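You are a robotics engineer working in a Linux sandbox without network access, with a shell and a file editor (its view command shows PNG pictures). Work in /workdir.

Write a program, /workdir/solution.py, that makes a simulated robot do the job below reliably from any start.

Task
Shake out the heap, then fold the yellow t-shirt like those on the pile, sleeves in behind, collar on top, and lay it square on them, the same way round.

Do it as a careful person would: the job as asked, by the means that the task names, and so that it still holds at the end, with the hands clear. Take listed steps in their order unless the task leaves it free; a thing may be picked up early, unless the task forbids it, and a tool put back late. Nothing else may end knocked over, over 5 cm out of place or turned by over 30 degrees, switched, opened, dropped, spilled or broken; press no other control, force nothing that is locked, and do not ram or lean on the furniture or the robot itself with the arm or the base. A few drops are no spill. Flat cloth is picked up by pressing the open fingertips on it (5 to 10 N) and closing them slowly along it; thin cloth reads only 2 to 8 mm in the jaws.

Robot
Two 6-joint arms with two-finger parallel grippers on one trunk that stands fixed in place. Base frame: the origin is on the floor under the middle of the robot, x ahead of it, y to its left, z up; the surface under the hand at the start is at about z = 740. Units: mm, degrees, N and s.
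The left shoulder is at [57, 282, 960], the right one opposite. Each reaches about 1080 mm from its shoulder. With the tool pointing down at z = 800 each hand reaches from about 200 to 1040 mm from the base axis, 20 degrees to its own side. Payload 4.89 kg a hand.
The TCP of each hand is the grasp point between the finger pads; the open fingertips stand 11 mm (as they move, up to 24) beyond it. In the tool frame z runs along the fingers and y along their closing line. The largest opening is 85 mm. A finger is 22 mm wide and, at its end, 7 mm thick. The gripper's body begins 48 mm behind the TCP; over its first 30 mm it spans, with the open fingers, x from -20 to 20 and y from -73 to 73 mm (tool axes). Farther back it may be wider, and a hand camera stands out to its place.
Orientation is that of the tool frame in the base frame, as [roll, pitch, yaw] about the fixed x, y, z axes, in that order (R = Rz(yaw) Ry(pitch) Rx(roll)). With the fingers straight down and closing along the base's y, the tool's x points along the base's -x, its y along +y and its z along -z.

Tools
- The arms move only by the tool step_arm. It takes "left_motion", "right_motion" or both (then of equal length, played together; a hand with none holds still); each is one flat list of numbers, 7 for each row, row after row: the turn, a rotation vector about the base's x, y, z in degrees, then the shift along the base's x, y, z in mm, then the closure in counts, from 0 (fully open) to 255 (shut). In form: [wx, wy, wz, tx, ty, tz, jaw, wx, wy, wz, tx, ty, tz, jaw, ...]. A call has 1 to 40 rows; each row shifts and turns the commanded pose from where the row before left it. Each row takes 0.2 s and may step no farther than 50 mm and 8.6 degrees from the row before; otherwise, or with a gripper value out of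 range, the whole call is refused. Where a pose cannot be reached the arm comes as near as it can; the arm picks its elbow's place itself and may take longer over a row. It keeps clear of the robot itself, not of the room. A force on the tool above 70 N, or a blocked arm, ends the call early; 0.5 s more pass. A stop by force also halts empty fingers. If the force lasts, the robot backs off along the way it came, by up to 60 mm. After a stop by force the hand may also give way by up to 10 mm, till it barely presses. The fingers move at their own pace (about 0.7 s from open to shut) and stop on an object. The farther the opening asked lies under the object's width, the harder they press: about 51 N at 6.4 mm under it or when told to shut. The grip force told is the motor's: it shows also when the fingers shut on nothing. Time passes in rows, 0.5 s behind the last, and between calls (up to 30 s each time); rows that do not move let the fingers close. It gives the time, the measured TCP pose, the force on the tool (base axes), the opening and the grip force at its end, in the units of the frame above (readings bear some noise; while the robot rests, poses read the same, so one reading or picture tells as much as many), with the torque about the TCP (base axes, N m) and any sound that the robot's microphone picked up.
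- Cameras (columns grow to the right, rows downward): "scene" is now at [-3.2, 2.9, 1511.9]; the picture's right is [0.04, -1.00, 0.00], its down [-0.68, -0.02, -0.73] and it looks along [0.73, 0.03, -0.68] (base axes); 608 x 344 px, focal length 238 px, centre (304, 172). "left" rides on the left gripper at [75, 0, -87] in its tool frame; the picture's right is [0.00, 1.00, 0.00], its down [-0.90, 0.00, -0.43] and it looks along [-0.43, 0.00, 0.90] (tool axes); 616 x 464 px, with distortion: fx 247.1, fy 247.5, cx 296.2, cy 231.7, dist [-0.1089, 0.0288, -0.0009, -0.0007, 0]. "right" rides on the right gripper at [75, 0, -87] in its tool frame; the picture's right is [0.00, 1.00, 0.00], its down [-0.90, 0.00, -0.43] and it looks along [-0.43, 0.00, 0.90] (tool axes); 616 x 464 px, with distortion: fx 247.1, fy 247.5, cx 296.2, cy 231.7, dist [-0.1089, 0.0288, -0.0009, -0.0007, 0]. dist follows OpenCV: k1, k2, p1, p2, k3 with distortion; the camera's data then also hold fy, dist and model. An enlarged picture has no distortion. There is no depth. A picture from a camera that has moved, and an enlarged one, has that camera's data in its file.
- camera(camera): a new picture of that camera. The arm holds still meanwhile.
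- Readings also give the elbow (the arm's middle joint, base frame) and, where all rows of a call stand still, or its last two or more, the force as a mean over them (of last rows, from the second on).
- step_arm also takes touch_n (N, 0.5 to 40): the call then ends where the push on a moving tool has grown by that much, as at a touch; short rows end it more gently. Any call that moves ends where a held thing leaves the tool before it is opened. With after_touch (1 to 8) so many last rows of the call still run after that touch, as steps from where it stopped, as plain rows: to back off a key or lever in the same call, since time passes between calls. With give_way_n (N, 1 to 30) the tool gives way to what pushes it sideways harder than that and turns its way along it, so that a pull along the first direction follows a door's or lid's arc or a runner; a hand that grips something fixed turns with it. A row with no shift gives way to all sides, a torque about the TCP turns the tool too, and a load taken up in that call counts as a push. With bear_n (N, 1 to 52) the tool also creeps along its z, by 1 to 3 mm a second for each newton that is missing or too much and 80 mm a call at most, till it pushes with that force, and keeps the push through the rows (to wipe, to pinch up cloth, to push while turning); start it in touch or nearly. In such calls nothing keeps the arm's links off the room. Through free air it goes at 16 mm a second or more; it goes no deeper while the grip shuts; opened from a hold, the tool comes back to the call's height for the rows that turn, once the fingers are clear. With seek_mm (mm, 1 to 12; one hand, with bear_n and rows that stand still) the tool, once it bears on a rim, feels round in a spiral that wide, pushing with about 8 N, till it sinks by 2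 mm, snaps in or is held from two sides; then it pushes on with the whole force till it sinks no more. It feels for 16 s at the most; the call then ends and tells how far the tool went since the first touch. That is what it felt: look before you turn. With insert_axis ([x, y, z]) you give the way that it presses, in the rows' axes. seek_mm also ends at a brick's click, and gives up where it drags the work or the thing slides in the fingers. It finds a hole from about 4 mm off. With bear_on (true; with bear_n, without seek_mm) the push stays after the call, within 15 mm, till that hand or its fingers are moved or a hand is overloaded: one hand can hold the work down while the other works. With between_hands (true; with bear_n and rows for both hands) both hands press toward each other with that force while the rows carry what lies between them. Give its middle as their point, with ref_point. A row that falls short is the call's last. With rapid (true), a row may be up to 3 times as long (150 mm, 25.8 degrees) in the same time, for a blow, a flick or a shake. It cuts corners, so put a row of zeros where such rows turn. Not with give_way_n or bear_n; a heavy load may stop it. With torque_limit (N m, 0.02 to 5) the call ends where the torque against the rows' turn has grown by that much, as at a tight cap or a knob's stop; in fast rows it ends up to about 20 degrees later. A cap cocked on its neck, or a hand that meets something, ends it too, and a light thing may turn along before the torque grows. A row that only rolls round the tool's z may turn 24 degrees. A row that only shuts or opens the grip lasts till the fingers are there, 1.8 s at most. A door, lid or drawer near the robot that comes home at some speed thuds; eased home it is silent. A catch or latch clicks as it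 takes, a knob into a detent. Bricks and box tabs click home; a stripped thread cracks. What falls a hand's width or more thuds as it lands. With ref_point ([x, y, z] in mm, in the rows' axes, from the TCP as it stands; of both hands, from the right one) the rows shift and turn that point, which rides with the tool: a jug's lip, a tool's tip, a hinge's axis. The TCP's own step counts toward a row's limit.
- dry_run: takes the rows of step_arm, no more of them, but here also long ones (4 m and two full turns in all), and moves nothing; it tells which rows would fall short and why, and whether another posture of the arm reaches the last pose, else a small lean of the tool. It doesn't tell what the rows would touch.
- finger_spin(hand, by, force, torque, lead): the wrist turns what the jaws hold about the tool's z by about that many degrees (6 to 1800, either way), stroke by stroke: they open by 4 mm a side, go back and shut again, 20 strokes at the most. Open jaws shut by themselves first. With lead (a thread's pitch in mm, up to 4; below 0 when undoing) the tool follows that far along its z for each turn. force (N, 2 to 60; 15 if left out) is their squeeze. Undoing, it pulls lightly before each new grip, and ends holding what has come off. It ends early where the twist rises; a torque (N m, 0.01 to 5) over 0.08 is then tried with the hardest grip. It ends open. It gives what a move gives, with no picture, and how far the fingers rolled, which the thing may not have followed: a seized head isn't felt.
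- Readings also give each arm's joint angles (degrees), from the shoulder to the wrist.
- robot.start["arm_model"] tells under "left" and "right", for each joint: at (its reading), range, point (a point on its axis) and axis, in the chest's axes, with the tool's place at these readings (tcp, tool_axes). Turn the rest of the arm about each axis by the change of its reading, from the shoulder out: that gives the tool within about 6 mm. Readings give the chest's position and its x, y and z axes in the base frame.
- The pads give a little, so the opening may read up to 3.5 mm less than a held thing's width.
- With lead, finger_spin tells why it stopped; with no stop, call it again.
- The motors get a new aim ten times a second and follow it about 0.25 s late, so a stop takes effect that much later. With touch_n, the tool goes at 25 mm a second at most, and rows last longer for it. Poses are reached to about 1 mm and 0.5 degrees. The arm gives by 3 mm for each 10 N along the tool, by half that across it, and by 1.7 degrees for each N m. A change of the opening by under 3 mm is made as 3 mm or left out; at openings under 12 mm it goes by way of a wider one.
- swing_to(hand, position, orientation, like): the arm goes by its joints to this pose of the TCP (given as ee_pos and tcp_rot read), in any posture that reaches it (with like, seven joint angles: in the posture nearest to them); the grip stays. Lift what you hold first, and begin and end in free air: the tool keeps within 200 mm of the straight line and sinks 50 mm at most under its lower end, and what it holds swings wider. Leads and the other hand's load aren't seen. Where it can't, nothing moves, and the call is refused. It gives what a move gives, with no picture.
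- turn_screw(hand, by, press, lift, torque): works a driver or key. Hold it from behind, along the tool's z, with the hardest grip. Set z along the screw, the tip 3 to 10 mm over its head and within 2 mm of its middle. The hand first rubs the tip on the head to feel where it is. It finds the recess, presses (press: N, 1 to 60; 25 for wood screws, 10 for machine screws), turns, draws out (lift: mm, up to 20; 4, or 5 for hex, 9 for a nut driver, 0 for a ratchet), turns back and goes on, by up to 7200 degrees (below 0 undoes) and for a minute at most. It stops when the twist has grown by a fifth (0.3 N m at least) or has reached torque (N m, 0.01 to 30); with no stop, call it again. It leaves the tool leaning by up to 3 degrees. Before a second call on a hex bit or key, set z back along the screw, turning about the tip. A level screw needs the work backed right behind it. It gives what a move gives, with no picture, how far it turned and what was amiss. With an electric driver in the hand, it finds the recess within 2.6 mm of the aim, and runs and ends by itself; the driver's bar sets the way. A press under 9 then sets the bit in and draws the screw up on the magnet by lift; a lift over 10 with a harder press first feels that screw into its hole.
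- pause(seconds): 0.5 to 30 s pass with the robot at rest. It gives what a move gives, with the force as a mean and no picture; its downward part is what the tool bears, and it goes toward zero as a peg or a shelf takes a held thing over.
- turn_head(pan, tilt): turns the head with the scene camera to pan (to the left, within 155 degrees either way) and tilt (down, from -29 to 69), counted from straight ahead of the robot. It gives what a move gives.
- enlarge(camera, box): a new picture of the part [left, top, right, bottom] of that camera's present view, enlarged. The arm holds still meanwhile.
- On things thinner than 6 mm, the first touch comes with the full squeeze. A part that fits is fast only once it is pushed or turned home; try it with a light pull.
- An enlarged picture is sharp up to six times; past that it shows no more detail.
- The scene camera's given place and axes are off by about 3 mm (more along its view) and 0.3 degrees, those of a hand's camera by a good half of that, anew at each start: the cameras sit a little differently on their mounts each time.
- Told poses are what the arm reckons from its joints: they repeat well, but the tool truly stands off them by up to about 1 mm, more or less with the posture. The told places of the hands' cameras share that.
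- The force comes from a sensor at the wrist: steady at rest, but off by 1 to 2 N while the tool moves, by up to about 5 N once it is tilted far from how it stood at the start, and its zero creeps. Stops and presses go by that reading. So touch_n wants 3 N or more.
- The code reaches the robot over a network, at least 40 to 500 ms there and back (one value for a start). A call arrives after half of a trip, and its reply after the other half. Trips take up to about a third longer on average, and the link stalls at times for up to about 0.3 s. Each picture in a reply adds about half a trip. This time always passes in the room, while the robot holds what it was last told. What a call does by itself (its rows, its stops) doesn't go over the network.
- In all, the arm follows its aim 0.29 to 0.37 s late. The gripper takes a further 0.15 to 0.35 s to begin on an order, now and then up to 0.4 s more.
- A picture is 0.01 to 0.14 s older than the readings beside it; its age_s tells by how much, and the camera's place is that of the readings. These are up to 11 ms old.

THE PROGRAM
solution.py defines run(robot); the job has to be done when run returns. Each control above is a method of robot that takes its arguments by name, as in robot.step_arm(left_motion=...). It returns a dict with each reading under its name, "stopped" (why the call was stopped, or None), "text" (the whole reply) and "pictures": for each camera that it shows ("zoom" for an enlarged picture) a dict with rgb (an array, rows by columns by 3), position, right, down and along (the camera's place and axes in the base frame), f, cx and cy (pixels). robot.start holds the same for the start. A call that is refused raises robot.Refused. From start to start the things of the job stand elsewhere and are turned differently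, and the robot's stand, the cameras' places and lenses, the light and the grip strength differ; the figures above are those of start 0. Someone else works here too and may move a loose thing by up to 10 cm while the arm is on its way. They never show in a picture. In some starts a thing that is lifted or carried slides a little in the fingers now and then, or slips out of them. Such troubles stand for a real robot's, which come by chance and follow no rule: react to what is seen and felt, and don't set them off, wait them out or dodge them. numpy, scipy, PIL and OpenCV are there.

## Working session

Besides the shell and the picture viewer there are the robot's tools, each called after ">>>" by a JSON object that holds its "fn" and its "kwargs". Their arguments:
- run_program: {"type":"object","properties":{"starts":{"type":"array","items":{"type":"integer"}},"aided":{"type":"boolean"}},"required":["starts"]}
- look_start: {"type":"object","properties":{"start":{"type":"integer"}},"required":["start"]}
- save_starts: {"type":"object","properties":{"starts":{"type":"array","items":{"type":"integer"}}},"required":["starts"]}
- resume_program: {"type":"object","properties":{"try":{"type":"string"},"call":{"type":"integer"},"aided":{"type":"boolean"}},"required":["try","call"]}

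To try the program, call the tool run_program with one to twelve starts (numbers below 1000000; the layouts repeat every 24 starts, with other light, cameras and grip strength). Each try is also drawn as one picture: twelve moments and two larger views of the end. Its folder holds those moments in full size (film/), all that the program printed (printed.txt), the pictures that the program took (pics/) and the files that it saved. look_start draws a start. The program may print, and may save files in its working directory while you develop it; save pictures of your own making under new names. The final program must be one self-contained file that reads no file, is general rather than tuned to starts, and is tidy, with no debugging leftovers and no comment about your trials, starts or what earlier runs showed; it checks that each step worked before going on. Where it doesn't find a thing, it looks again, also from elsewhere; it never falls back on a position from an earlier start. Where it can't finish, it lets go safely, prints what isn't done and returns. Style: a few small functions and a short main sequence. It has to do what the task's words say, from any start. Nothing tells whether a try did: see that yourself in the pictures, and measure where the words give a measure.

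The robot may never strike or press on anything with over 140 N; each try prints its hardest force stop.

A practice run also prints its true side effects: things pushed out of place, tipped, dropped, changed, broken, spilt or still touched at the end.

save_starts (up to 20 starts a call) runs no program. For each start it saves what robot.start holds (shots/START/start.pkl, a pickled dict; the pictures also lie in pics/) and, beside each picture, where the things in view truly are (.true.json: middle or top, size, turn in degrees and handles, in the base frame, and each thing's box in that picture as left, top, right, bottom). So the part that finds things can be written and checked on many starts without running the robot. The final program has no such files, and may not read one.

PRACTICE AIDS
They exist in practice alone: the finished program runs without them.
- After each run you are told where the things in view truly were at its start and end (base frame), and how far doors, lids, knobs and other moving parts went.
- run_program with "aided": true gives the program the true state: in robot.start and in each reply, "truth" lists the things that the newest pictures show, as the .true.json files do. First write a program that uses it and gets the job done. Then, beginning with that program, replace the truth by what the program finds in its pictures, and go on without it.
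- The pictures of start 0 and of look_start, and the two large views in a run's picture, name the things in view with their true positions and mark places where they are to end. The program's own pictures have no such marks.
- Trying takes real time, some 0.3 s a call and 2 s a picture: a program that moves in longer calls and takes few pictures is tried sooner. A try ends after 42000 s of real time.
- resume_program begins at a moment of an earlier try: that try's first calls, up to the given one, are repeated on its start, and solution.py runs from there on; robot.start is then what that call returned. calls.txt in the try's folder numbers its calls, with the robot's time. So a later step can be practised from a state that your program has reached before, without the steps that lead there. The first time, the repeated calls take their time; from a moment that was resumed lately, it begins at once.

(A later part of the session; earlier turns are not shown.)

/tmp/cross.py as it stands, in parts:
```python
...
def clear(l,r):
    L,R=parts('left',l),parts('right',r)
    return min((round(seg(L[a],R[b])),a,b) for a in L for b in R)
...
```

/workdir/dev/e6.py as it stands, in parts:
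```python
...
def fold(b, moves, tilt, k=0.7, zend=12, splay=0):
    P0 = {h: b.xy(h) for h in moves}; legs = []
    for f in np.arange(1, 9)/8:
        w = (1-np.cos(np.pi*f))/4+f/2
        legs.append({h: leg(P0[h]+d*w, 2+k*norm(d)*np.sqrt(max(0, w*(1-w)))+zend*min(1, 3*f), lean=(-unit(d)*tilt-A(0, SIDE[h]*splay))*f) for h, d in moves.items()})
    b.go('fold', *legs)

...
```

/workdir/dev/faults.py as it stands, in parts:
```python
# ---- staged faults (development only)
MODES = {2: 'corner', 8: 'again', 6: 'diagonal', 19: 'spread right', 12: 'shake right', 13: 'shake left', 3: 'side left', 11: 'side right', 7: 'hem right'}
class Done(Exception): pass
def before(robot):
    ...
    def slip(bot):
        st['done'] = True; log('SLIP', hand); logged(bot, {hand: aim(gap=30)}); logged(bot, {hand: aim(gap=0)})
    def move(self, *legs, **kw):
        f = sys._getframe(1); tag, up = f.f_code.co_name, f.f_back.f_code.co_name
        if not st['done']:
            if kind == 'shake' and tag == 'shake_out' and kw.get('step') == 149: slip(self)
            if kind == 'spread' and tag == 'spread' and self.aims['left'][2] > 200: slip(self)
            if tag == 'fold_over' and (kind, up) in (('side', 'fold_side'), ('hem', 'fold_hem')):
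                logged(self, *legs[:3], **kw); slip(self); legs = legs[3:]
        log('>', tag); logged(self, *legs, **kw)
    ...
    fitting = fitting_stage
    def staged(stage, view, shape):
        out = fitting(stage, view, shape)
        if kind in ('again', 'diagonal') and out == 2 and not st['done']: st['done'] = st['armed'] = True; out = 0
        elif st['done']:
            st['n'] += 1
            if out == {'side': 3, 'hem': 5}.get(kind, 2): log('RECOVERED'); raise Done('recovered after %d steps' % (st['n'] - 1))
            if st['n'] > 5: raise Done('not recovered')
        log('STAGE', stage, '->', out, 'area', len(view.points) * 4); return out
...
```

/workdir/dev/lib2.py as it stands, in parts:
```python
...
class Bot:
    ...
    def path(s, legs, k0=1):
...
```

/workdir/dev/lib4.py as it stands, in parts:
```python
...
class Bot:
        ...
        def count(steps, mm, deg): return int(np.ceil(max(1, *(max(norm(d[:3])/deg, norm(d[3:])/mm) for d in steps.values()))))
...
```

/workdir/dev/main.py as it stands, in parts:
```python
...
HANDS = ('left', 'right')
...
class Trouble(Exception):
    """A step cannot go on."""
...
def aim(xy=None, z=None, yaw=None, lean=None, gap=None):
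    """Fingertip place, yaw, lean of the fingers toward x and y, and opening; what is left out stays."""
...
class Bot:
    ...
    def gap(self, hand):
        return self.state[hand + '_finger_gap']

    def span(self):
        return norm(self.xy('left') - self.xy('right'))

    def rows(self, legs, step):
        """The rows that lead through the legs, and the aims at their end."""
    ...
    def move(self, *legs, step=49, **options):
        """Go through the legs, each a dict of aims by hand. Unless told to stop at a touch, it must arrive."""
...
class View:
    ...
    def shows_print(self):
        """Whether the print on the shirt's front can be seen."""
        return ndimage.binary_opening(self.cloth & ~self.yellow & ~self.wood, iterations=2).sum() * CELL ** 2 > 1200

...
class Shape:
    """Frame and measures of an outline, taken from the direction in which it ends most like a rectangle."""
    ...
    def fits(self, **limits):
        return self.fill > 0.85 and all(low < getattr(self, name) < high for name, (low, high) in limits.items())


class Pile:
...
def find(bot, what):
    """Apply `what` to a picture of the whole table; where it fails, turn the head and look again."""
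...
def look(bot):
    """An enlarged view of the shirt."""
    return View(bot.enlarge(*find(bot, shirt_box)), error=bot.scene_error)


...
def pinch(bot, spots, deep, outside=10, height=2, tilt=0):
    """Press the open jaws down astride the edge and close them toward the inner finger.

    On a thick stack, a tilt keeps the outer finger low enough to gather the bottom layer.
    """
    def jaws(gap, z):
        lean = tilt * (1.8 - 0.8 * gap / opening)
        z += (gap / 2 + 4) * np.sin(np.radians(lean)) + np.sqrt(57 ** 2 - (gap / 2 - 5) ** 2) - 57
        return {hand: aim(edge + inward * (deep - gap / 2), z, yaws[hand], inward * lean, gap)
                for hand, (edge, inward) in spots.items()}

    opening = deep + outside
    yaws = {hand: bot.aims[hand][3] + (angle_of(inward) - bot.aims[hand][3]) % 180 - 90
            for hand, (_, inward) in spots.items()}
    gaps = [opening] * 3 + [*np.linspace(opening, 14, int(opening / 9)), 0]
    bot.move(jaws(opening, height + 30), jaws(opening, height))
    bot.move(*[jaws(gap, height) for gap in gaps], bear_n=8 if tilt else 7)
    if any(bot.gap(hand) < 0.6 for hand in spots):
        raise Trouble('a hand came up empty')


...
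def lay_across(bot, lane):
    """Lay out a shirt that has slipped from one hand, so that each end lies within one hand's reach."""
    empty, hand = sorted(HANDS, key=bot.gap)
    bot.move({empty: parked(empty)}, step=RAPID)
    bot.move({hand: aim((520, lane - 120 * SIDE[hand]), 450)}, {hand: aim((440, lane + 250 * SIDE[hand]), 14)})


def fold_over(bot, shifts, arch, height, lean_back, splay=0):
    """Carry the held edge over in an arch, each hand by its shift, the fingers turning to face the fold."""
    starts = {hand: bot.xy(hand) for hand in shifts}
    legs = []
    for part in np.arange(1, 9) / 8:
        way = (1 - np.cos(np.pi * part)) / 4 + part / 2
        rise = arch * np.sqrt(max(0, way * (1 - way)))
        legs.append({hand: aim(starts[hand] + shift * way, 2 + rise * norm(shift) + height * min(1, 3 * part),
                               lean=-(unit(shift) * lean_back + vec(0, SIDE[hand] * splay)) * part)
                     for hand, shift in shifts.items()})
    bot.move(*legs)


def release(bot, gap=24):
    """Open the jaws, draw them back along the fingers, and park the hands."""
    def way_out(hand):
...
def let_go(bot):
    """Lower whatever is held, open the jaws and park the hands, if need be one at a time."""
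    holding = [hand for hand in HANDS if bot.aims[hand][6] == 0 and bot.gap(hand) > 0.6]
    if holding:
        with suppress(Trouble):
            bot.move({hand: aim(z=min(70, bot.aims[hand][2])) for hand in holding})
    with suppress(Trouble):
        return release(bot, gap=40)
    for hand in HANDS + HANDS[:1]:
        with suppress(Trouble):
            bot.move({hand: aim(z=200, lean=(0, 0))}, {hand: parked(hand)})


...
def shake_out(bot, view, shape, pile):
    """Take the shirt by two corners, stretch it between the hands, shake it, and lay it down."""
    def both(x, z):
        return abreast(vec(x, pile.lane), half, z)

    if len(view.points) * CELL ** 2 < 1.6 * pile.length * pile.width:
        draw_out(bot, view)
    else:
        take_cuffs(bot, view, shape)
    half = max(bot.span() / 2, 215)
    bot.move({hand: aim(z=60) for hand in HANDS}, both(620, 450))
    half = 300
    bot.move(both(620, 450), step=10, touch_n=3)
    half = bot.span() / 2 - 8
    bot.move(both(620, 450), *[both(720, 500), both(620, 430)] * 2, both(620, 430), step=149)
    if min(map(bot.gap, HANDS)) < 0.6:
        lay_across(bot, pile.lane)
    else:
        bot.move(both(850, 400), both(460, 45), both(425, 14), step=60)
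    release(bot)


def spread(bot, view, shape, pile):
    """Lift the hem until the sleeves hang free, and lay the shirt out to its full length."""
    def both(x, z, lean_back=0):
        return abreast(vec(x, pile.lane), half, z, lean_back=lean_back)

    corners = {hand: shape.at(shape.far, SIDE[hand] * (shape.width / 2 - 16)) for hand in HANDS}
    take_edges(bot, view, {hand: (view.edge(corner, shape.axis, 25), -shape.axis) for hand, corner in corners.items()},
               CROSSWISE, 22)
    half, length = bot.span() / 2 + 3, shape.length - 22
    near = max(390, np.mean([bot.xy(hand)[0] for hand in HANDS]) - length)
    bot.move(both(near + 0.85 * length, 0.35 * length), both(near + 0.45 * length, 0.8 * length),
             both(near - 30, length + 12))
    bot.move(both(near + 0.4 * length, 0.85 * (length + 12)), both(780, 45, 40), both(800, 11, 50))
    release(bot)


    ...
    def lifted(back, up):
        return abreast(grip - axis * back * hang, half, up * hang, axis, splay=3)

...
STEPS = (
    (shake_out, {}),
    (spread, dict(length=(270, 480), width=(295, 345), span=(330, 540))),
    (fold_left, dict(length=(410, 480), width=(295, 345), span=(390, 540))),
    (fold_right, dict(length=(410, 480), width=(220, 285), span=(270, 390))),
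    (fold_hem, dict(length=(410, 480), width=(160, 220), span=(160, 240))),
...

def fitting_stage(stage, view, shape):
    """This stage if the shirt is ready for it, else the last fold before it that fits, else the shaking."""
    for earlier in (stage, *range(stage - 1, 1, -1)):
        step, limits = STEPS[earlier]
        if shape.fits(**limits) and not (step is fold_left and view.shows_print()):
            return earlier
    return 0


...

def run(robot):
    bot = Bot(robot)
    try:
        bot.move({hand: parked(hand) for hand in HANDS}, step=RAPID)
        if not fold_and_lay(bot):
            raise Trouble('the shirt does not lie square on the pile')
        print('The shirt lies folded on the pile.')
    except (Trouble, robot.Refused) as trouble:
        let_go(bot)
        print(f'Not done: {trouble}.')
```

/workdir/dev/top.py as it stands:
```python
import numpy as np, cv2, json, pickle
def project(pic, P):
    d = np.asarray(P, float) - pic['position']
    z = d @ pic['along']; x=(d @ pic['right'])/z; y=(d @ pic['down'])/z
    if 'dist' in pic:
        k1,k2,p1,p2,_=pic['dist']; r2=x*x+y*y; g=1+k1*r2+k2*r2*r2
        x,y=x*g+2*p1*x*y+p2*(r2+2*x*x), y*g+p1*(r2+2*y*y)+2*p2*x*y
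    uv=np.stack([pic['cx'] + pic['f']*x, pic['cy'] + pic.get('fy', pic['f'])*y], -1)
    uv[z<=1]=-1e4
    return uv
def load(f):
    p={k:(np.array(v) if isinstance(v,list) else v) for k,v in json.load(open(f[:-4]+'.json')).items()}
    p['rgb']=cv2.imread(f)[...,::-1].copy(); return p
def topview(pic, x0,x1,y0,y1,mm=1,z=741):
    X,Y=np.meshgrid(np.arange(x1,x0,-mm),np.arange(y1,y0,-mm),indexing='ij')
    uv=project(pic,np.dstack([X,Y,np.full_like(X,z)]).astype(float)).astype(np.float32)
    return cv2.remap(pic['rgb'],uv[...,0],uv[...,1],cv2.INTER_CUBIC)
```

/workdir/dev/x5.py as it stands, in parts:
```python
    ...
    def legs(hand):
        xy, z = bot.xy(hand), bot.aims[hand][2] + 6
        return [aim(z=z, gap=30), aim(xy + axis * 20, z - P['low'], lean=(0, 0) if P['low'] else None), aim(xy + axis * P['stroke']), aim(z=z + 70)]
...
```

>>> {"fn": "run_program", "kwargs": {"starts": [50,8,6,19,12,13,3,11,7], "aided": true}}

```text
start 50: the program ran to its end; ended at 206 s after 104 calls; force stops 0; side effects: none; picture: runs/020_start50/film.png
truly, at the start (base frame, mm): yellow t-shirt middle [693.0, -56.0, 762.0], its own corners (two of the hem, then the upper outer ends) [[637.0, -57.0, 743.0], [699.0, -52.0, 742.0], [698.0, -126.0, 741.0], [698.0, 67.0, 742.0]], the middle of its top edge [749.0, -42.0, 742.0], 22% lying open; folded green t-shirt middle [692.0, -319.0, 771.0], turned -92.0 degrees; folded blue t-shirt middle [702.0, -317.0, 750.0], turned -94.0 degrees
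truly, at the end (base frame, mm): yellow t-shirt middle [592.0, 7.0, 743.0], its own corners (two of the hem, then the upper outer ends) [[811.0, 161.0, 752.0], [811.0, -151.0, 742.0], [486.0, -230.0, 750.0], [481.0, 252.0, 742.0]], the middle of its top edge [395.0, 10.0, 742.0], 95% lying open; folded green t-shirt middle [692.0, -319.0, 771.0], turned -92.0 degrees; folded blue t-shirt middle [702.0, -317.0, 750.0], turned -94.0 degrees
corner recovered after 5 steps

start 8: the program ran to its end; ended at 219 s after 123 calls; force stops 0; side effects: none; picture: runs/020_start8/film.png
truly, at the start (base frame, mm): yellow t-shirt middle [688.0, 54.0, 762.0], its own corners (two of the hem, then the upper outer ends) [[633.0, 46.0, 743.0], [693.0, 58.0, 742.0], [701.0, -15.0, 741.0], [680.0, 177.0, 742.0]], the middle of its top edge [742.0, 74.0, 742.0], 22% lying open; folded green t-shirt middle [724.0, -216.0, 771.0], turned -101.0 degrees; folded blue t-shirt middle [734.0, -219.0, 750.0], turned -103.0 degrees
truly, at the end (base frame, mm): yellow t-shirt middle [613.0, 107.0, 746.0], its own corners (two of the hem, then the upper outer ends) [[812.0, 271.0, 747.0], [813.0, -39.0, 750.0], [556.0, -67.0, 741.0], [516.0, 298.0, 741.0]], the middle of its top edge [419.0, 109.0, 742.0], 86% lying open
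again not recovered

start 6: the program ran to its end; ended at 134 s after 82 calls; force stops 0; side effects: none; picture: runs/020_start6/film.png
truly, at the start (base frame, mm): yellow t-shirt middle [685.0, -69.0, 762.0], its own corners (two of the hem, then the upper outer ends) [[632.0, -84.0, 743.0], [690.0, -64.0, 742.0], [707.0, -136.0, 741.0], [660.0, 51.0, 742.0]], the middle of its top edge [736.0, -42.0, 742.0], 22% lying open; folded green t-shirt middle [751.0, -330.0, 771.0], turned -74.0 degrees; folded blue t-shirt middle [760.0, -318.0, 750.0], turned -77.0 degrees
truly, at the end (base frame, mm): yellow t-shirt middle [591.0, 2.0, 743.0], its own corners (two of the hem, then the upper outer ends) [[804.0, 159.0, 745.0], [811.0, -158.0, 745.0], [478.0, -235.0, 748.0], [483.0, 243.0, 749.0]], the middle of its top edge [394.0, 9.0, 742.0], 95% lying open; folded green t-shirt middle [751.0, -330.0, 771.0], turned -74.0 degrees; folded blue t-shirt middle [760.0, -318.0, 750.0], turned -77.0 degrees
diagonal recovered after 2 steps

start 19: the program ran to its end; ended at 137 s after 84 calls; force stops 0; side effects: none; picture: runs/020_start19/film.png
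truly, at the start (base frame, mm): yellow t-shirt middle [685.0, -109.0, 762.0], its own corners (two of the hem, then the upper outer ends) [[640.0, -141.0, 743.0], [688.0, -102.0, 742.0], [729.0, -163.0, 741.0], [619.0, -4.0, 742.0]], the middle of its top edge [723.0, -65.0, 742.0], 22% lying open; folded green t-shirt middle [653.0, -347.0, 771.0], turned -95.0 degrees; folded blue t-shirt middle [663.0, -349.0, 750.0], turned -97.0 degrees; table lamp switch middle [836.0, -750.0, 842.0], slid to -0.0 (shut 0.0, open 2.0)
truly, at the end (base frame, mm): yellow t-shirt middle [593.0, -10.0, 744.0], its own corners (two of the hem, then the upper outer ends) [[811.0, 153.0, 744.0], [811.0, -154.0, 756.0], [484.0, -239.0, 745.0], [482.0, 219.0, 756.0]], the middle of its top edge [406.0, -16.0, 742.0], 94% lying open; folded green t-shirt middle [653.0, -347.0, 771.0], turned -95.0 degrees; folded blue t-shirt middle [663.0, -349.0, 750.0], turned -97.0 degrees
truly, parts that move: table lamp switch slides from 0 (shut) to 2 (open) mm: -0 at the start, -0 to -0 on the way, -0 at the end
spread right recovered after 3 steps

start 12: the program ran to its end; ended at 92 s after 60 calls; force stops 0; side effects: none; picture: runs/020_start12/film.png
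truly, at the start (base frame, mm): yellow t-shirt middle [803.0, 56.0, 762.0], its own corners (two of the hem, then the upper outer ends) [[766.0, 15.0, 743.0], [804.0, 63.0, 742.0], [858.0, 13.0, 741.0], [716.0, 144.0, 742.0]], the middle of its top edge [831.0, 107.0, 742.0], 22% lying open; folded green t-shirt middle [652.0, -235.0, 771.0], turned -96.0 degrees; folded blue t-shirt middle [662.0, -237.0, 750.0], turned -98.0 degrees
truly, at the end (base frame, mm): yellow t-shirt middle [592.0, 94.0, 743.0], its own corners (two of the hem, then the upper outer ends) [[813.0, 254.0, 751.0], [816.0, -65.0, 749.0], [458.0, -83.0, 765.0], [486.0, 328.0, 744.0]], the middle of its top edge [396.0, 88.0, 742.0], 94% lying open; folded green t-shirt middle [652.0, -235.0, 771.0], turned -96.0 degrees; folded blue t-shirt middle [662.0, -237.0, 750.0], turned -98.0 degrees
shake right recovered after 2 steps

start 13: the program ran to its end; ended at 172 s after 110 calls; force stops 0; side effects: none; picture: runs/020_start13/film.png
truly, at the start (base frame, mm): yellow t-shirt middle [786.0, 4.0, 762.0], its own corners (two of the hem, then the upper outer ends) [[746.0, -34.0, 743.0], [788.0, 11.0, 742.0], [837.0, -44.0, 741.0], [708.0, 99.0, 742.0]], the middle of its top edge [818.0, 52.0, 742.0], 22% lying open; folded green t-shirt middle [655.0, -227.0, 771.0], turned -100.0 degrees; folded blue t-shirt middle [665.0, -230.0, 750.0], turned -102.0 degrees
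truly, at the end (base frame, mm): yellow t-shirt middle [536.0, 76.0, 743.0], its own corners (two of the hem, then the upper outer ends) [[749.0, 255.0, 748.0], [765.0, -60.0, 745.0], [450.0, -134.0, 751.0], [401.0, 305.0, 742.0]], the middle of its top edge [345.0, 52.0, 742.0], 95% lying open; folded green t-shirt middle [655.0, -227.0, 771.0], turned -100.0 degrees; folded blue t-shirt middle [665.0, -230.0, 750.0], turned -102.0 degrees
shake left not recovered

start 3: the program ran to its end; ended at 78 s after 50 calls; force stops 0; side effects: none; picture: runs/020_start3/film.png
truly, at the start (base frame, mm): yellow t-shirt middle [688.0, -204.0, 762.0], its own corners (two of the hem, then the upper outer ends) [[633.0, -213.0, 743.0], [694.0, -200.0, 742.0], [704.0, -272.0, 741.0], [676.0, -82.0, 742.0]], the middle of its top edge [741.0, -182.0, 742.0], 22% lying open; folded green t-shirt middle [712.0, -466.0, 771.0], turned -89.0 degrees; folded blue t-shirt middle [722.0, -462.0, 750.0], turned -92.0 degrees
truly, at the end (base frame, mm): yellow t-shirt middle [592.0, -28.0, 745.0], its own corners (two of the hem, then the upper outer ends) [[819.0, 73.0, 752.0], [809.0, -151.0, 755.0], [480.0, -245.0, 745.0], [484.0, -55.0, 755.0]], the middle of its top edge [394.0, -2.0, 742.0], 76% lying open; folded green t-shirt middle [712.0, -466.0, 771.0], turned -89.0 degrees; folded blue t-shirt middle [722.0, -462.0, 750.0], turned -92.0 degrees
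side left recovered after 0 steps

start 11: the program ran to its end; ended at 87 s after 50 calls; force stops 0; side effects: none; picture: runs/020_start11/film.png
truly, at the start (base frame, mm): yellow t-shirt middle [786.0, 3.0, 762.0], its own corners (two of the hem, then the upper outer ends) [[748.0, -38.0, 743.0], [787.0, 10.0, 742.0], [840.0, -41.0, 741.0], [700.0, 92.0, 742.0]], the middle of its top edge [814.0, 54.0, 742.0], 22% lying open; folded green t-shirt middle [736.0, -230.0, 771.0], turned -103.0 degrees; folded blue t-shirt middle [745.0, -230.0, 750.0], turned -106.0 degrees
truly, at the end (base frame, mm): yellow t-shirt middle [598.0, 98.0, 745.0], its own corners (two of the hem, then the upper outer ends) [[801.0, 144.0, 754.0], [808.0, -42.0, 753.0], [484.0, -135.0, 748.0], [506.0, 215.0, 763.0]], the middle of its top edge [402.0, 112.0, 742.0], 83% lying open
side right recovered after 0 steps

start 7: the program ran to its end; ended at 117 s after 72 calls; force stops 0; side effects: none; picture: runs/020_start7/film.png
truly, at the start (base frame, mm): yellow t-shirt middle [804.0, 10.0, 762.0], its own corners (two of the hem, then the upper outer ends) [[760.0, -24.0, 743.0], [807.0, 17.0, 742.0], [850.0, -43.0, 741.0], [736.0, 113.0, 742.0]], the middle of its top edge [841.0, 55.0, 742.0], 22% lying open; folded green t-shirt middle [682.0, -211.0, 771.0], turned -93.0 degrees; folded blue t-shirt middle [692.0, -211.0, 750.0], turned -96.0 degrees
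truly, at the end (base frame, mm): yellow t-shirt middle [523.0, 109.0, 755.0], its own corners (two of the hem, then the upper outer ends) [[415.0, 140.0, 749.0], [586.0, 54.0, 750.0], [481.0, 155.0, 754.0], [495.0, 58.0, 749.0]], the middle of its top edge [396.0, 110.0, 742.0], 27% lying open; folded green t-shirt middle [682.0, -211.0, 771.0], turned -93.0 degrees
hem right recovered after 0 steps
```

```bash
cd /workdir; for s in 50 8 6 19 12 13 3 11 7; do echo "== $s"; grep -E "MODE|STAGE|SHAPE|SLIP|!!|RECOV" runs/020_start$s/log.txt | cut -c1-130 | sed 's/   SHAPE//' | awk '/^ ang/{printf "%s ",$0;next}{print}'; cat runs/020_start$s/printed.txt; done
cat > dev/looks.py <<'E'
import sys,glob,cv2,numpy as np,json
sys.path[:0]=['/workdir/dev']
from top import load,topview
num=lambda f:int(f.split('/')[-1][:3]); rows=[]
for s in sys.argv[2:]:
    d=f'runs/{sys.argv[1]}_start{s}'; F=sorted(glob.glob(d+'/pics/*.png')); Z=[f for f in F if 'zoom' in f]; N={num(f) for f in Z}
    # the third of three successive enlargements is the look before a step
    P=[];run=[]
    for f in F+['x/999_end']:
        if 'zoom' in f: run.append(f)
        elif 'scene' not in f:
            if len(run)>=3: P.append(run[-1] if len(run)!=4 else run[-1])
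            run=[]
    ims=[]
    for f in P[1:9]:
        im=topview(load(f),300,900,-330,420,3.3)[...,::-1].copy(); cv2.putText(im,f'{s}:{num(f)}',(3,14),0,0.5,(0,0,255),2); ims.append(im)
    ims+=[np.zeros_like(ims[0])]*(8-len(ims)); rows.append(np.hstack(ims[:7]))
cv2.imwrite('dev/s2.png',np.vstack(rows))
E
python3 dev/looks.py 020 50 8 6 19 12 13 3 11 7
```

```text
== 50
MODE corner
 ang 10.0 near 570 far 772 mid -168 length 202 width 216 span 208 fill 0.77 STAGE 0 -> 0 area 34224
move[9] t=31.2 w=972 | l [620, 302, 450, -90, 0, 0, 0] lean[0, 0] d[-0.4, -74.9, 0.4] F[0.4, -3.3, -1.1] gap 1.5 gf 52.3 | r [620,
 ang 26.0 near 257 far 604 mid -172 length 347 width 320 span 372 fill 0.89 STAGE 1 -> 1 area 78624
 ang 0.4 near 433 far 816 mid -6 length 383 width 312 span 376 fill 0.96 STAGE 2 -> 0 area 123780
move[9] t=88.7 w=2267 | l [620, 303, 450, -90, 0, 0, 0] lean[0, 0] d[0.2, -53.0, -0.8] F[0.4, 0.6, -0.1] gap 1.9 gf 52.8 | r [620,
 ang 32.0 near 313 far 523 mid -220 length 210 width 375 span 376 fill 0.71 STAGE 1 -> 0 area 48672
move[9] t=131.6 w=3038 | l [620, 303, 450, -90, 0, 0, 0] lean[0, 0] d[-1.0, -80.9, 1.7] F[0.2, -5.2, 0.3] gap 2.2 gf 52.6 | r [620
 ang 4.0 near 340 far 729 mid 6 length 389 width 319 span 424 fill 0.78 STAGE 1 -> 0 area 116040
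move[9] t=168.7 w=3708 | l [620, 303, 450, -90, 0, 0, 0] lean[0, 0] d[-0.4, -44.4, -1.6] F[0.5, -2.3, 0.1] gap 2.2 gf 52.8 | r [62
 ang -0.8 near 400 far 726 mid 0 length 325 width 315 span 430 fill 0.94 STAGE 1 -> 1 area 109400
 ang -0.6 near 380 far 818 mid 10 length 438 width 321 span 426 fill 0.97 RECOVERED
corner recovered after 5 steps
== 8
MODE again
 ang 18.0 near 575 far 776 mid -154 length 201 width 216 span 208 fill 0.77 STAGE 0 -> 0 area 34316
move[9] t=25.6 w=691 | l [620, 411, 450, -90, 0, 0, 0] lean[0, 0] d[0.2, -45.9, 0.0] F[-0.1, -1.9, -0.3] gap 1.6 gf 60.9 | r [620,
 ang -2.5 near 401 far 720 mid 129 length 318 width 320 span 431 fill 0.96 STAGE 1 -> 1 area 110572
 ang -0.8 near 373 far 814 mid 119 length 441 width 319 span 424 fill 0.95 STAGE 2 -> 0 area 146208
move[8] t=79.2 w=1783 | l [620, 411, 450, -90, 0, 0, 0] lean[0, 0] d[-0.4, -48.8, -1.4] F[0.5, -2.2, -0.1] gap 2.1 gf 60.7 | r [62
 ang -0.0 near 394 far 745 mid 117 length 351 width 324 span 434 fill 0.97 STAGE 1 -> 1 area 123912
 ang 0.1 near 430 far 818 mid 109 length 388 width 322 span 390 fill 0.96 STAGE 2 -> 0 area 132072
move[9] t=130.8 w=2942 | l [620, 411, 450, -90, 0, 0, 0] lean[0, 0] d[-0.4, -68.2, -1.1] F[0.2, -2.2, -0.2] gap 2.3 gf 60.9 | r [6
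 ang 1.7 near 383 far 761 mid 97 length 378 width 324 span 429 fill 0.98 STAGE 1 -> 1 area 131868
 ang 0.3 near 398 far 820 mid 107 length 421 width 323 span 390 fill 0.93 STAGE 2 -> 0 area 139804
move[9] t=184.4 w=3895 | l [620, 410, 450, -90, 0, 0, 0] lean[0, 0] d[0.1, -70.0, -2.3] F[0.3, -2.5, 0.1] gap 2.1 gf 60.9 | r [620
 ang -5.1 near 326 far 744 mid 191 length 419 width 323 span 387 fill 0.97 STAGE 1 -> 1 area 134500
 ang 0.1 near 406 far 823 mid 110 length 417 width 325 span 349 fill 0.94 again not recovered
== 6
MODE diagonal
 ang -12.0 near 582 far 806 mid 79 length 224 width 204 span 198 fill 0.77 STAGE 0 -> 0 area 35168
move[9] t=23.0 w=672 | l [620, 300, 450, -90, 0, 0, 0] lean[0, 0] d[0.3, -39.7, -0.7] F[-0.4, -2.0, -0.5] gap 2.0 gf 48.9 | r [620
 ang 1.1 near 411 far 736 mid -15 length 325 width 322 span 431 fill 0.97 STAGE 1 -> 1 area 113612
 ang 0.2 near 390 far 817 mid -7 length 427 width 321 span 428 fill 0.95 STAGE 2 -> 0 area 146304
move[7] t=74.2 w=1707 | l [620, 300, 450, -90, 0, 0, 0] lean[0, 0] d[-0.2, -28.4, -1.6] F[-0.4, -1.9, -1.0] gap 2.0 gf 48.5 | r [6
 ang 8.0 near 358 far 657 mid -42 length 299 width 370 span 463 fill 0.74 STAGE 1 -> 0 area 88456
move[9] t=102.2 w=2469 | l [620, 300, 450, -90, 0, 0, 0] lean[0, 0] d[-0.5, -53.2, -1.4] F[0.0, -2.1, -0.5] gap 2.4 gf 48.8 | r [6
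 ang -3.7 near 395 far 725 mid 41 length 330 width 317 span 425 fill 0.92 STAGE 1 -> 1 area 109256
 ang -2.4 near 373 far 818 mid 28 length 445 width 317 span 419 fill 0.93 RECOVERED
diagonal recovered after 2 steps
== 19
MODE spread right
 ang 6.0 near 568 far 794 mid -177 length 226 width 207 span 202 fill 0.77 STAGE 0 -> 0 area 36140
move[9] t=25.6 w=728 | l [620, 300, 450, -90, 0, 0, 0] lean[0, 0] d[0.0, -44.5, -0.4] F[-0.3, -2.0, -0.1] gap 2.0 gf 48.6 | r [620
 ang 2.2 near 412 far 738 mid -28 length 325 width 321 span 423 fill 0.96 STAGE 1 -> 1 area 113152
SLIP right
 ang -24.0 near 290 far 676 mid 328 length 386 width 251 span 369 fill 0.64 STAGE 2 -> 0 area 91256
move[8] t=76.5 w=1697 | l [620, 300, 450, -90, 0, 0, 0] lean[0, 0] d[0.7, -28.8, -1.0] F[-0.4, -1.8, 0.2] gap 2.0 gf 48.6 | r [620
 ang -2.0 near 392 far 670 mid -18 length 278 width 348 span 467 fill 0.77 STAGE 1 -> 0 area 91712
move[9] t=104.5 w=2495 | l [620, 300, 450, -90, 0, 0, 0] lean[0, 0] d[-0.3, -61.4, -2.4] F[-0.5, -0.8, 0.2] gap 2.0 gf 48.6 | r [6
 ang 4.1 near 398 far 739 mid -36 length 341 width 317 span 428 fill 0.92 STAGE 1 -> 1 area 110924
 ang 3.5 near 387 far 816 mid -50 length 429 width 317 span 413 fill 0.90 RECOVERED
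spread right recovered after 3 steps
== 12
MODE shake right
 ang 20.0 near 669 far 896 mid -217 length 227 width 207 span 202 fill 0.79 STAGE 0 -> 0 area 36668
move[9] t=24.8 w=955 | l [620, 397, 450, -90, 0, 0, 0] lean[0, 0] d[0.6, -47.0, -0.1] F[0.3, -2.0, -0.1] gap 1.5 gf 59.5 | r [620,
SLIP right
 ang -32.7 near 177 far 506 mid 344 length 329 width 188 span 279 fill 0.71 STAGE 1 -> 0 area 46244
move[9] t=61.7 w=1784 | l [620, 397, 450, -90, 0, 0, 0] lean[0, 0] d[-0.5, -83.0, 1.8] F[0.0, -5.3, 0.4] gap 2.0 gf 58.4 | r [620,
 ang 3.0 near 383 far 730 mid 25 length 347 width 324 span 398 fill 0.95 STAGE 1 -> 1 area 115624
 ang 1.2 near 379 far 822 mid 80 length 444 width 324 span 392 fill 0.96 RECOVERED
shake right recovered after 2 steps
== 13
MODE shake left
 ang 14.0 near 662 far 892 mid -189 length 230 width 208 span 203 fill 0.78 STAGE 0 -> 0 area 37216
move[9] t=24.6 w=794 | l [620, 399, 450, -90, 0, 0, 0] lean[0, 0] d[-0.1, -36.6, -0.1] F[-0.3, -1.9, -0.8] gap 1.9 gf 49.7 | r [62
SLIP left
 ang -28.0 near 296 far 483 mid 290 length 187 width 378 span 379 fill 0.63 STAGE 1 -> 0 area 41400
move[9] t=59.5 w=1805 | l [620, 398, 450, -90, 0, 0, 0] lean[0, 0] d[-1.6, -85.5, 1.6] F[0.0, -6.0, -0.8] gap 1.7 gf 50.3 | r [620
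 ang 12.0 near 369 far 679 mid 84 length 310 width 328 span 365 fill 0.85 STAGE 1 -> 0 area 79800
move[9] t=86.0 w=2588 | l [620, 400, 450, -90, 0, 0, 0] lean[0, 0] d[0.3, -40.5, -1.8] F[-0.9, -1.7, -0.7] gap 1.9 gf 50.0 | r [62
 ang -2.0 near 404 far 663 mid 95 length 259 width 328 span 475 fill 0.78 STAGE 1 -> 0 area 86720
move[9] t=112.1 w=3150 | l [620, 399, 450, -90, 0, 0, 0] lean[0, 0] d[-1.2, -68.7, -2.4] F[0.3, -2.1, -0.6] gap 2.4 gf 50.1 | r [6
 ang 1.9 near 381 far 721 mid 73 length 340 width 313 span 423 fill 0.94 STAGE 1 -> 1 area 104104
 ang 2.7 near 381 far 819 mid 62 length 438 width 316 span 390 fill 0.95 STAGE 2 -> 0 area 139900
move[9] t=160.1 w=3968 | l [620, 399, 450, -90, 0, 0, 0] lean[0, 0] d[0.1, -68.0, -1.4] F[-0.2, -2.3, 0.1] gap 2.9 gf 6.6 | r [620
 ang 4.7 near 329 far 766 mid 37 length 437 width 320 span 411 fill 0.96 shake left not recovered
== 3
MODE side left
 ang 22.0 near 435 far 668 mid -445 length 233 width 229 span 220 fill 0.78 STAGE 0 -> 0 area 36724
move[9] t=24.9 w=875 | l [620, 300, 450, -90, 0, 0, 0] lean[0, 0] d[0.8, -43.5, 0.1] F[0.1, -1.9, -0.1] gap 1.4 gf 57.4 | r [620, 
 ang 3.4 near 393 far 739 mid -45 length 346 width 322 span 434 fill 0.97 STAGE 1 -> 1 area 117940
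 ang 0.0 near 376 far 815 mid -3 length 439 width 324 span 432 fill 0.96 STAGE 2 -> 2 area 152240
SLIP left
 ang 2.0 near 378 far 824 mid -54 length 446 width 263 span 314 fill 0.87 RECOVERED
side left recovered after 0 steps
== 11
MODE side right
 ang 18.0 near 634 far 859 mid -231 length 224 width 206 span 201 fill 0.78 STAGE 0 -> 0 area 35852
move[9] t=28.6 w=852 | l [620, 410, 450, -90, 0, 0, 0] lean[0, 0] d[0.4, -45.0, 0.0] F[1.2, -1.2, 0.0] gap 1.6 gf 47.6 | r [620, -
 ang 1.8 near 402 far 726 mid 106 length 324 width 320 span 433 fill 0.95 STAGE 1 -> 1 area 112000
 ang -0.8 near 372 far 810 mid 117 length 438 width 320 span 430 fill 0.96 STAGE 2 -> 2 area 146708
SLIP right
 ang -6.7 near 368 far 806 mid 161 length 438 width 260 span 380 fill 0.85 RECOVERED
side right recovered after 0 steps
== 7
MODE hem right
 ang 10.0 near 696 far 925 mid -133 length 230 width 206 span 201 fill 0.78 STAGE 0 -> 0 area 36592
move[8] t=25.7 w=819 | l [620, 411, 450, -90, 0, 0, 0] lean[0, 0] d[-0.6, -44.5, -0.2] F[-0.1, -2.6, -0.6] gap 1.9 gf 45.6 | r [62
 ang -3.7 near 406 far 728 mid 145 length 322 width 322 span 431 fill 0.96 STAGE 1 -> 1 area 110568
 ang -0.3 near 375 far 820 mid 116 length 445 width 325 span 428 fill 0.96 STAGE 2 -> 2 area 150048
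 ang 1.0 near 381 far 828 mid 62 length 447 width 251 span 301 fill 0.93 STAGE 3 -> 3 area 112968
 ang 0.5 near 379 far 829 mid 101 length 450 width 186 span 181 fill 0.94 STAGE 4 -> 4 area 80520
SLIP right
 ang 1.8 near 380 far 633 mid 95 length 254 width 186 span 181 fill 0.94 RECOVERED
hem right recovered after 0 steps
```

View /workdir/dev/s2.png

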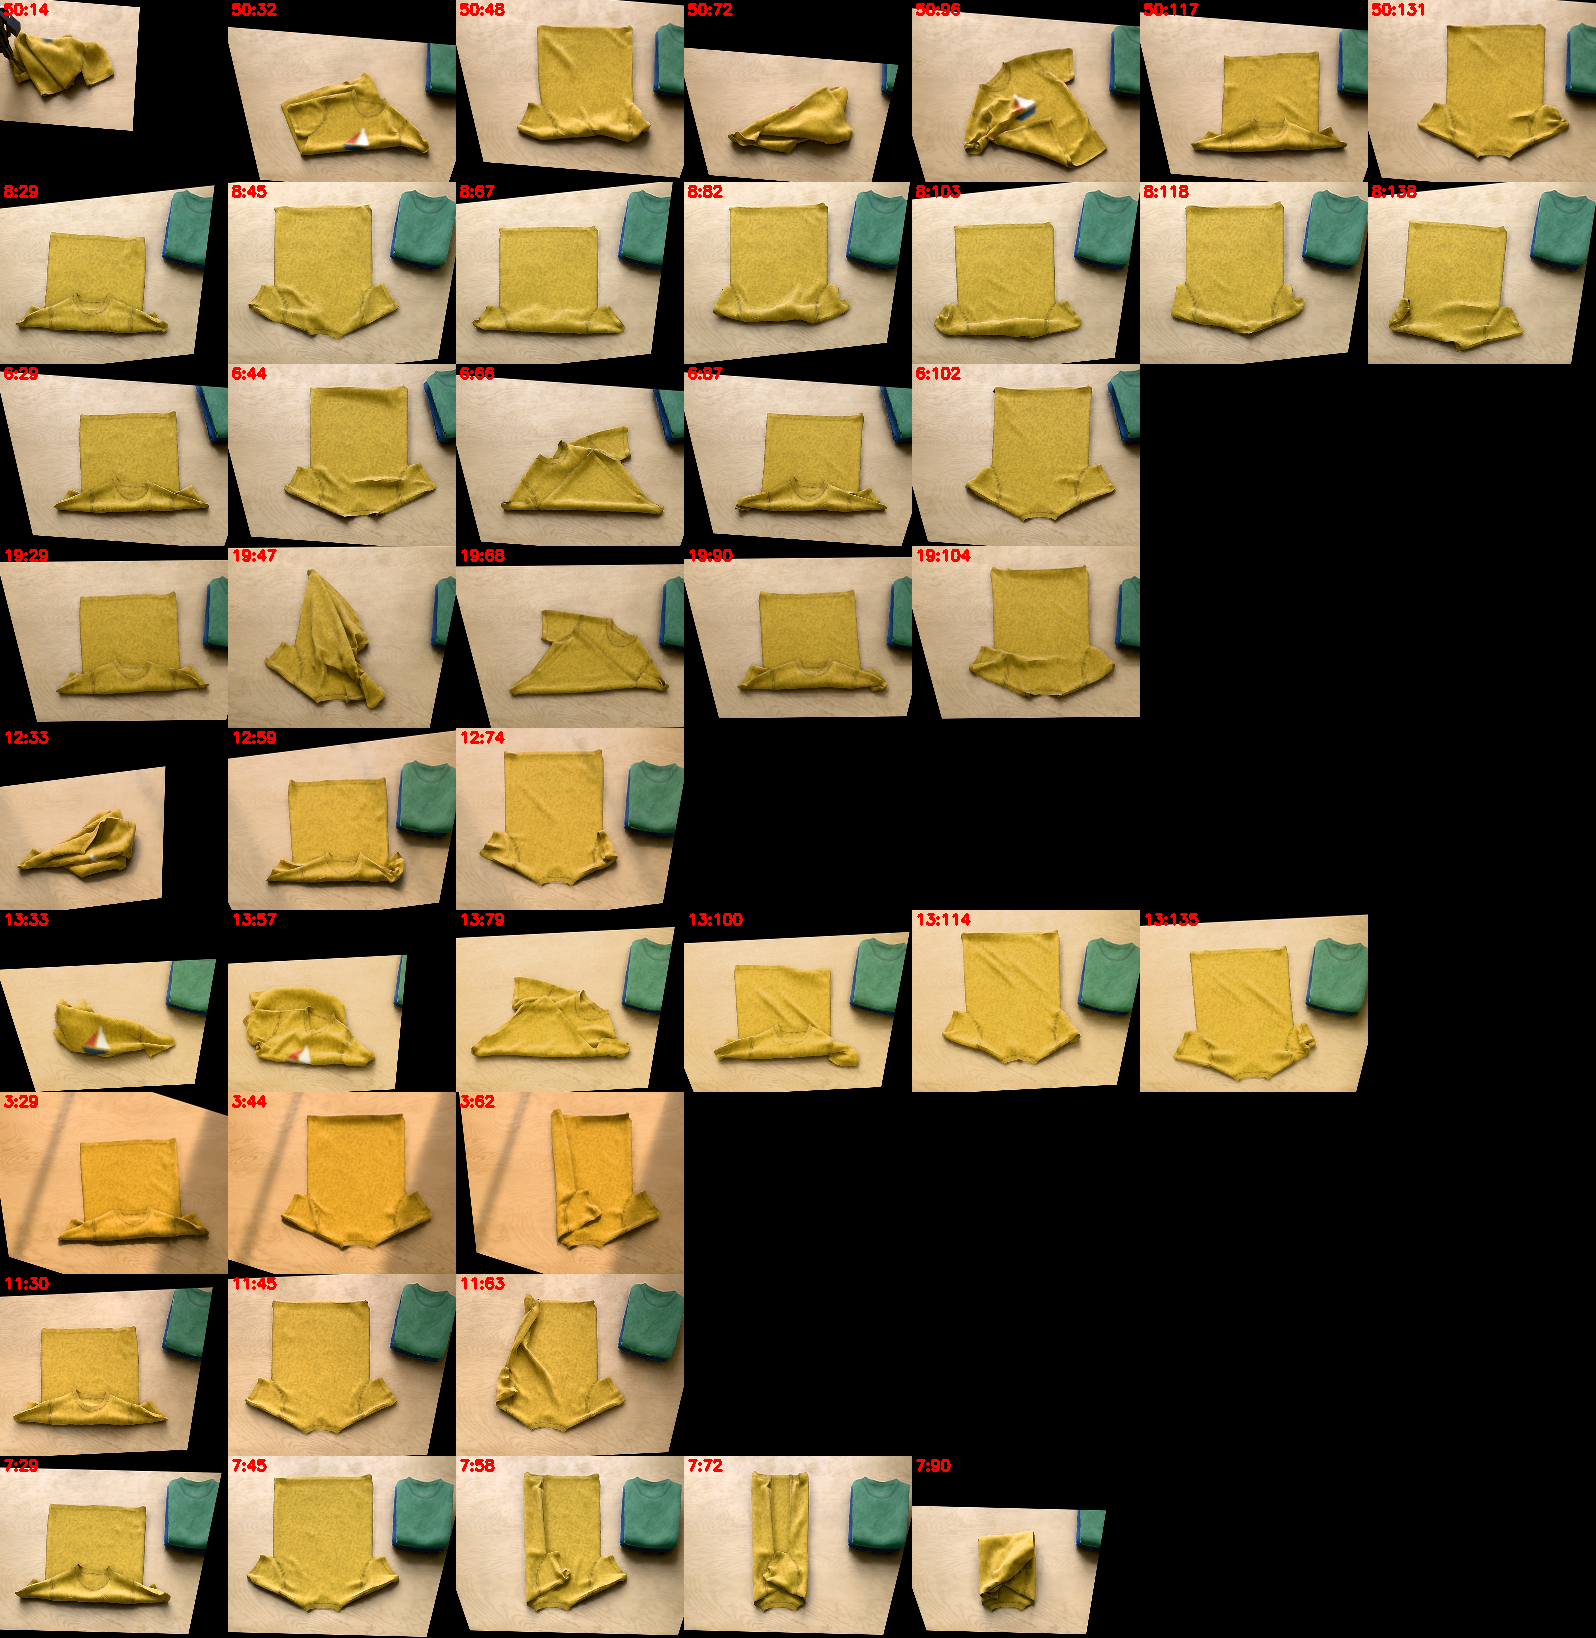

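```bash
cd /workdir; echo "gaps at the end of fold_over (held):"; grep -h "^fold_over" runs/01[678]_start*/log.txt | grep -o "gap [0-9.]*" | sort -k2 -n | uniq -c | head -4; echo "gaps after staged slips:"; for s in 3 11 7 19 12; do grep -A6 SLIP runs/020_start$s/log.txt | grep -o "gap [0-9.]*" | tr '\n' ' '; echo; done
echo "spans before fold_right:"; for d in runs/01[78]_start*; do grep SHAPE $d/log.txt | sed -n 4p | grep -o "width [0-9]* span [0-9]* fill.*"; done | sort -k4 -n | sed -n '1,3p;$p'; for d in runs/01[78]_start*; do grep SHAPE $d/log.txt | sed -n 4p | grep -o "span [0-9]*"; done | sort -k2 -n | tr '\n' ' '
cp dev/main.py dev/main_v5.py; python3 - <<'E'
p='dev/main.py'; s=open(p).read()
def rep(old,new):
    global s
    assert s.count(old)==1, old
    s=s.replace(old,new)
rep('''    def span(self):
''','''    def holds(self, hand):
        return self.aims[hand][6] == 0 and self.gap(hand) > 0.6

    def both_hold(self):
        return all(map(self.holds, HANDS))

    def span(self):
''')
rep("    if any(bot.gap(hand) < 0.6 for hand in spots):\n","    if not all(map(bot.holds, spots)):\n")
rep("    holding = [hand for hand in HANDS if bot.aims[hand][6] == 0 and bot.gap(hand) > 0.6]\n","    holding = list(filter(bot.holds, HANDS))\n")
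rep('''    if min(map(bot.gap, HANDS)) < 0.6:
        lay_across(bot, pile.lane)
    else:
        bot.move(both(850, 400), both(460, 45), both(425, 14), step=60)
''','''    if bot.both_hold():
        bot.move(both(850, 400), both(460, 45), both(425, 14), step=60)
    else:
        lay_across(bot, pile.lane)
''')
rep('''    if min(map(bot.gap, HANDS)) < 0.6:
        raise Trouble('the packet has slipped from a hand')
''','''    if not bot.both_hold():
        bot.move(lifted(0.7, 1 + (pile.height + 30) / hang))
        raise Trouble('the packet has slipped from a hand')
''')
rep('''    """Carry the held edge over in an arch, each hand by its shift, the fingers turning to face the fold."""
''','''    """Carry the held edge over in an arch, each hand by its shift, the fingers turning to face the fold.

    If it slips from one hand, the other one carries it back.
    """
''')
rep('''                     for hand, shift in shifts.items()})
    bot.move(*legs)
''','''                     for hand, shift in shifts.items()})
    bot.move(*legs)
    if not bot.both_hold():
        bot.move(*legs[-2::-1], {hand: aim(starts[hand], 10, lean=(0, 0)) for hand in shifts})
        raise Trouble('the cloth has slipped from a hand')
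''')
rep('''    """Lift the hem until the sleeves hang free, and lay the shirt out to its full length."""
''','''    """Lift the hem and lay the shirt out to its full length.

    A top that lies folded over, as the shaking leaves it, falls forward on the way up;
    in any other case the whole shirt is lifted clear.
    """
''')
rep('''    half, length = bot.span() / 2 + 3, shape.length - 22
''','''    half = bot.span() / 2 + 3
    length = shape.length - 22 if shape.length < 350 and shape.near < 430 else 2 * pile.length - 12
''')
rep("    bot.move(both(near + 0.4 * length, 0.85 * (length + 12)), both(780, 45, 40), both(800, 11, 50))\n","    bot.move(both(530, 270), both(780, 45, 40), both(800, 11, 50))\n")
rep("span=(390, 540))","span=(365, 540))")
rep("span=(270, 390))","span=(265, 345))")
a=s.index('def fitting_stage('); b=s.index('def run(')
s=s[:a]+'''def fitting_stage(stage, view, shape, tried):
    """The last stage up to this one that the shirt is ready for. Spreading is not tried three times running."""
    for earlier in range(stage, 0, -1):
        step, limits = STEPS[earlier]
        if step is fold_left and view.shows_print():
            break
        if shape.fits(**limits) and not (step is spread and tried[-2:] == [spread] * 2):
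            return earlier
    return 0


def fold_and_lay(bot):
    """Work through the steps, looking before each whether the last one has worked."""
    stage, tried = 0, []
    while len(tried) < len(STEPS) + 8:
        pile, view = find(bot, Pile), look(bot)
        shape = Shape(view.points)
        stage = fitting_stage(stage, view, shape, tried)
        step = STEPS[stage][0]
        tried.append(step)
        try:
            square = step(bot, view, shape, pile)
        except Trouble as trouble:
            print(f'{step.__name__}: {trouble}')
            let_go(bot)
            continue
        if step is lay_on_pile:
            return square
        stage += 1
    raise Trouble(f'the shirt is not folded and on the pile; the last step tried was {step.__name__}')


'''+s[b:]
open(p,'w').write(s)
p='dev/faults.py'; s=open(p).read()
rep("def staged(stage, view, shape):\n        out = fitting(stage, view, shape)","def staged(stage, view, shape, tried):\n        out = fitting(stage, view, shape, tried)")
rep("7: 'hem right'}","7: 'hem right', 17: 'turn left', 9: 'full', 1: 'again'}")
rep("            if tag == 'fold_over' and","            if kind == 'turn' and tag == 'turn_over':\n                logged(self, *legs[:3], **kw); slip(self); legs = legs[3:]\n            if tag == 'fold_over' and")
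rep("        elif st['done']:\n","        elif kind == 'full' and out == 1 and not st['done']: st['done'] = True; shape.near = 431\n        elif st['done']:\n")
rep("{'side': 3, 'hem': 5}.get(kind, 2)","{'side': 3, 'hem': 5}.get(kind, 2 if kind not in ('shake', 'again') else 5)")
rep("if st['n'] > 5:","if st['n'] > (8 if kind in ('shake', 'again') else 4):")
open(p,'w').write(s)
E
echo; cat dev/main.py dev/wrap.py > solution.py; python3 dev/mock2.py 22 7 2>&1 | grep -v REACH
cat dev/main.py dev/wrap.py dev/faults.py > solution.py; for n in 13 3 11 7 17 9; do python3 dev/mock2.py $n 2>&1 | grep -v REACH | tail -3 & done; wait
```

```text
gaps at the end of fold_over (held):
      3 gap 1.6
      2 gap 1.7
      6 gap 1.9
     36 gap 2.0
gaps after staged slips:
gap 29.5 gap 0.0 gap 0.0 gap 2.2 gap 24.1 gap 24.1 
gap 30.0 gap 0.0 gap 2.4 gap 0.0 gap 23.6 gap 24.0 
gap 30.0 gap 0.0 gap 4.4 gap 0.0 gap 28.5 gap 28.1 
gap 30.0 gap 0.0 gap 2.0 gap 0.0 gap 24.1 gap 24.1 
gap 30.4 gap 0.0 gap 1.5 gap 0.0 gap 0.0 
spans before fold_right:
width 251 span 303 fill 0.93
width 253 span 304 fill 0.95
width 248 span 305 fill 0.95
width 251 span 318 fill 0.94
span 303 span 304 span 305 span 305 span 305 span 306 span 306 span 307 span 307 span 307 span 308 span 308 span 309 span 309 span 311 span 311 span 311 span 311 span 312 span 313 span 314 span 315 span 318 
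The shirt lies folded on the pile.
22 t 144 calls 68 cpu 5 stage 6 tight {} push 227 off [ -2. -13.]
The shirt lies folded on the pile.
7 t 113 calls 54 cpu 4 stage 6 tight {23: (117, 'fore', 'tool'), 25: (113, 'fore', 'tool')} push 0 off [0. 0.]
full recovered after 0 steps
9 t 46 calls 21 cpu 6 stage 2 tight {} push 0 off [0. 0.]
side left recovered after 0 steps
3 t 59 calls 30 cpu 8 stage 3 tight {} push 0 off [0. 0.]
side right recovered after 0 steps
11 t 61 calls 30 cpu 8 stage 3 tight {25: (115, 'fore', 'tool')} push 0 off [0. 0.]
hem right recovered after 0 steps
7 t 86 calls 42 cpu 9 stage 5 tight {23: (117, 'fore', 'tool'), 25: (113, 'fore', 'tool')} push 0 off [0. 0.]
shake left recovered after 4 steps
13 t 85 calls 41 cpu 9 stage 5 tight {27: (116, 'fore', 'tool')} push 0 off [0. 0.]
The shirt lies folded on the pile.
17 t 115 calls 57 cpu 9 stage 6 tight {} push 0 off [0. 0.]
```

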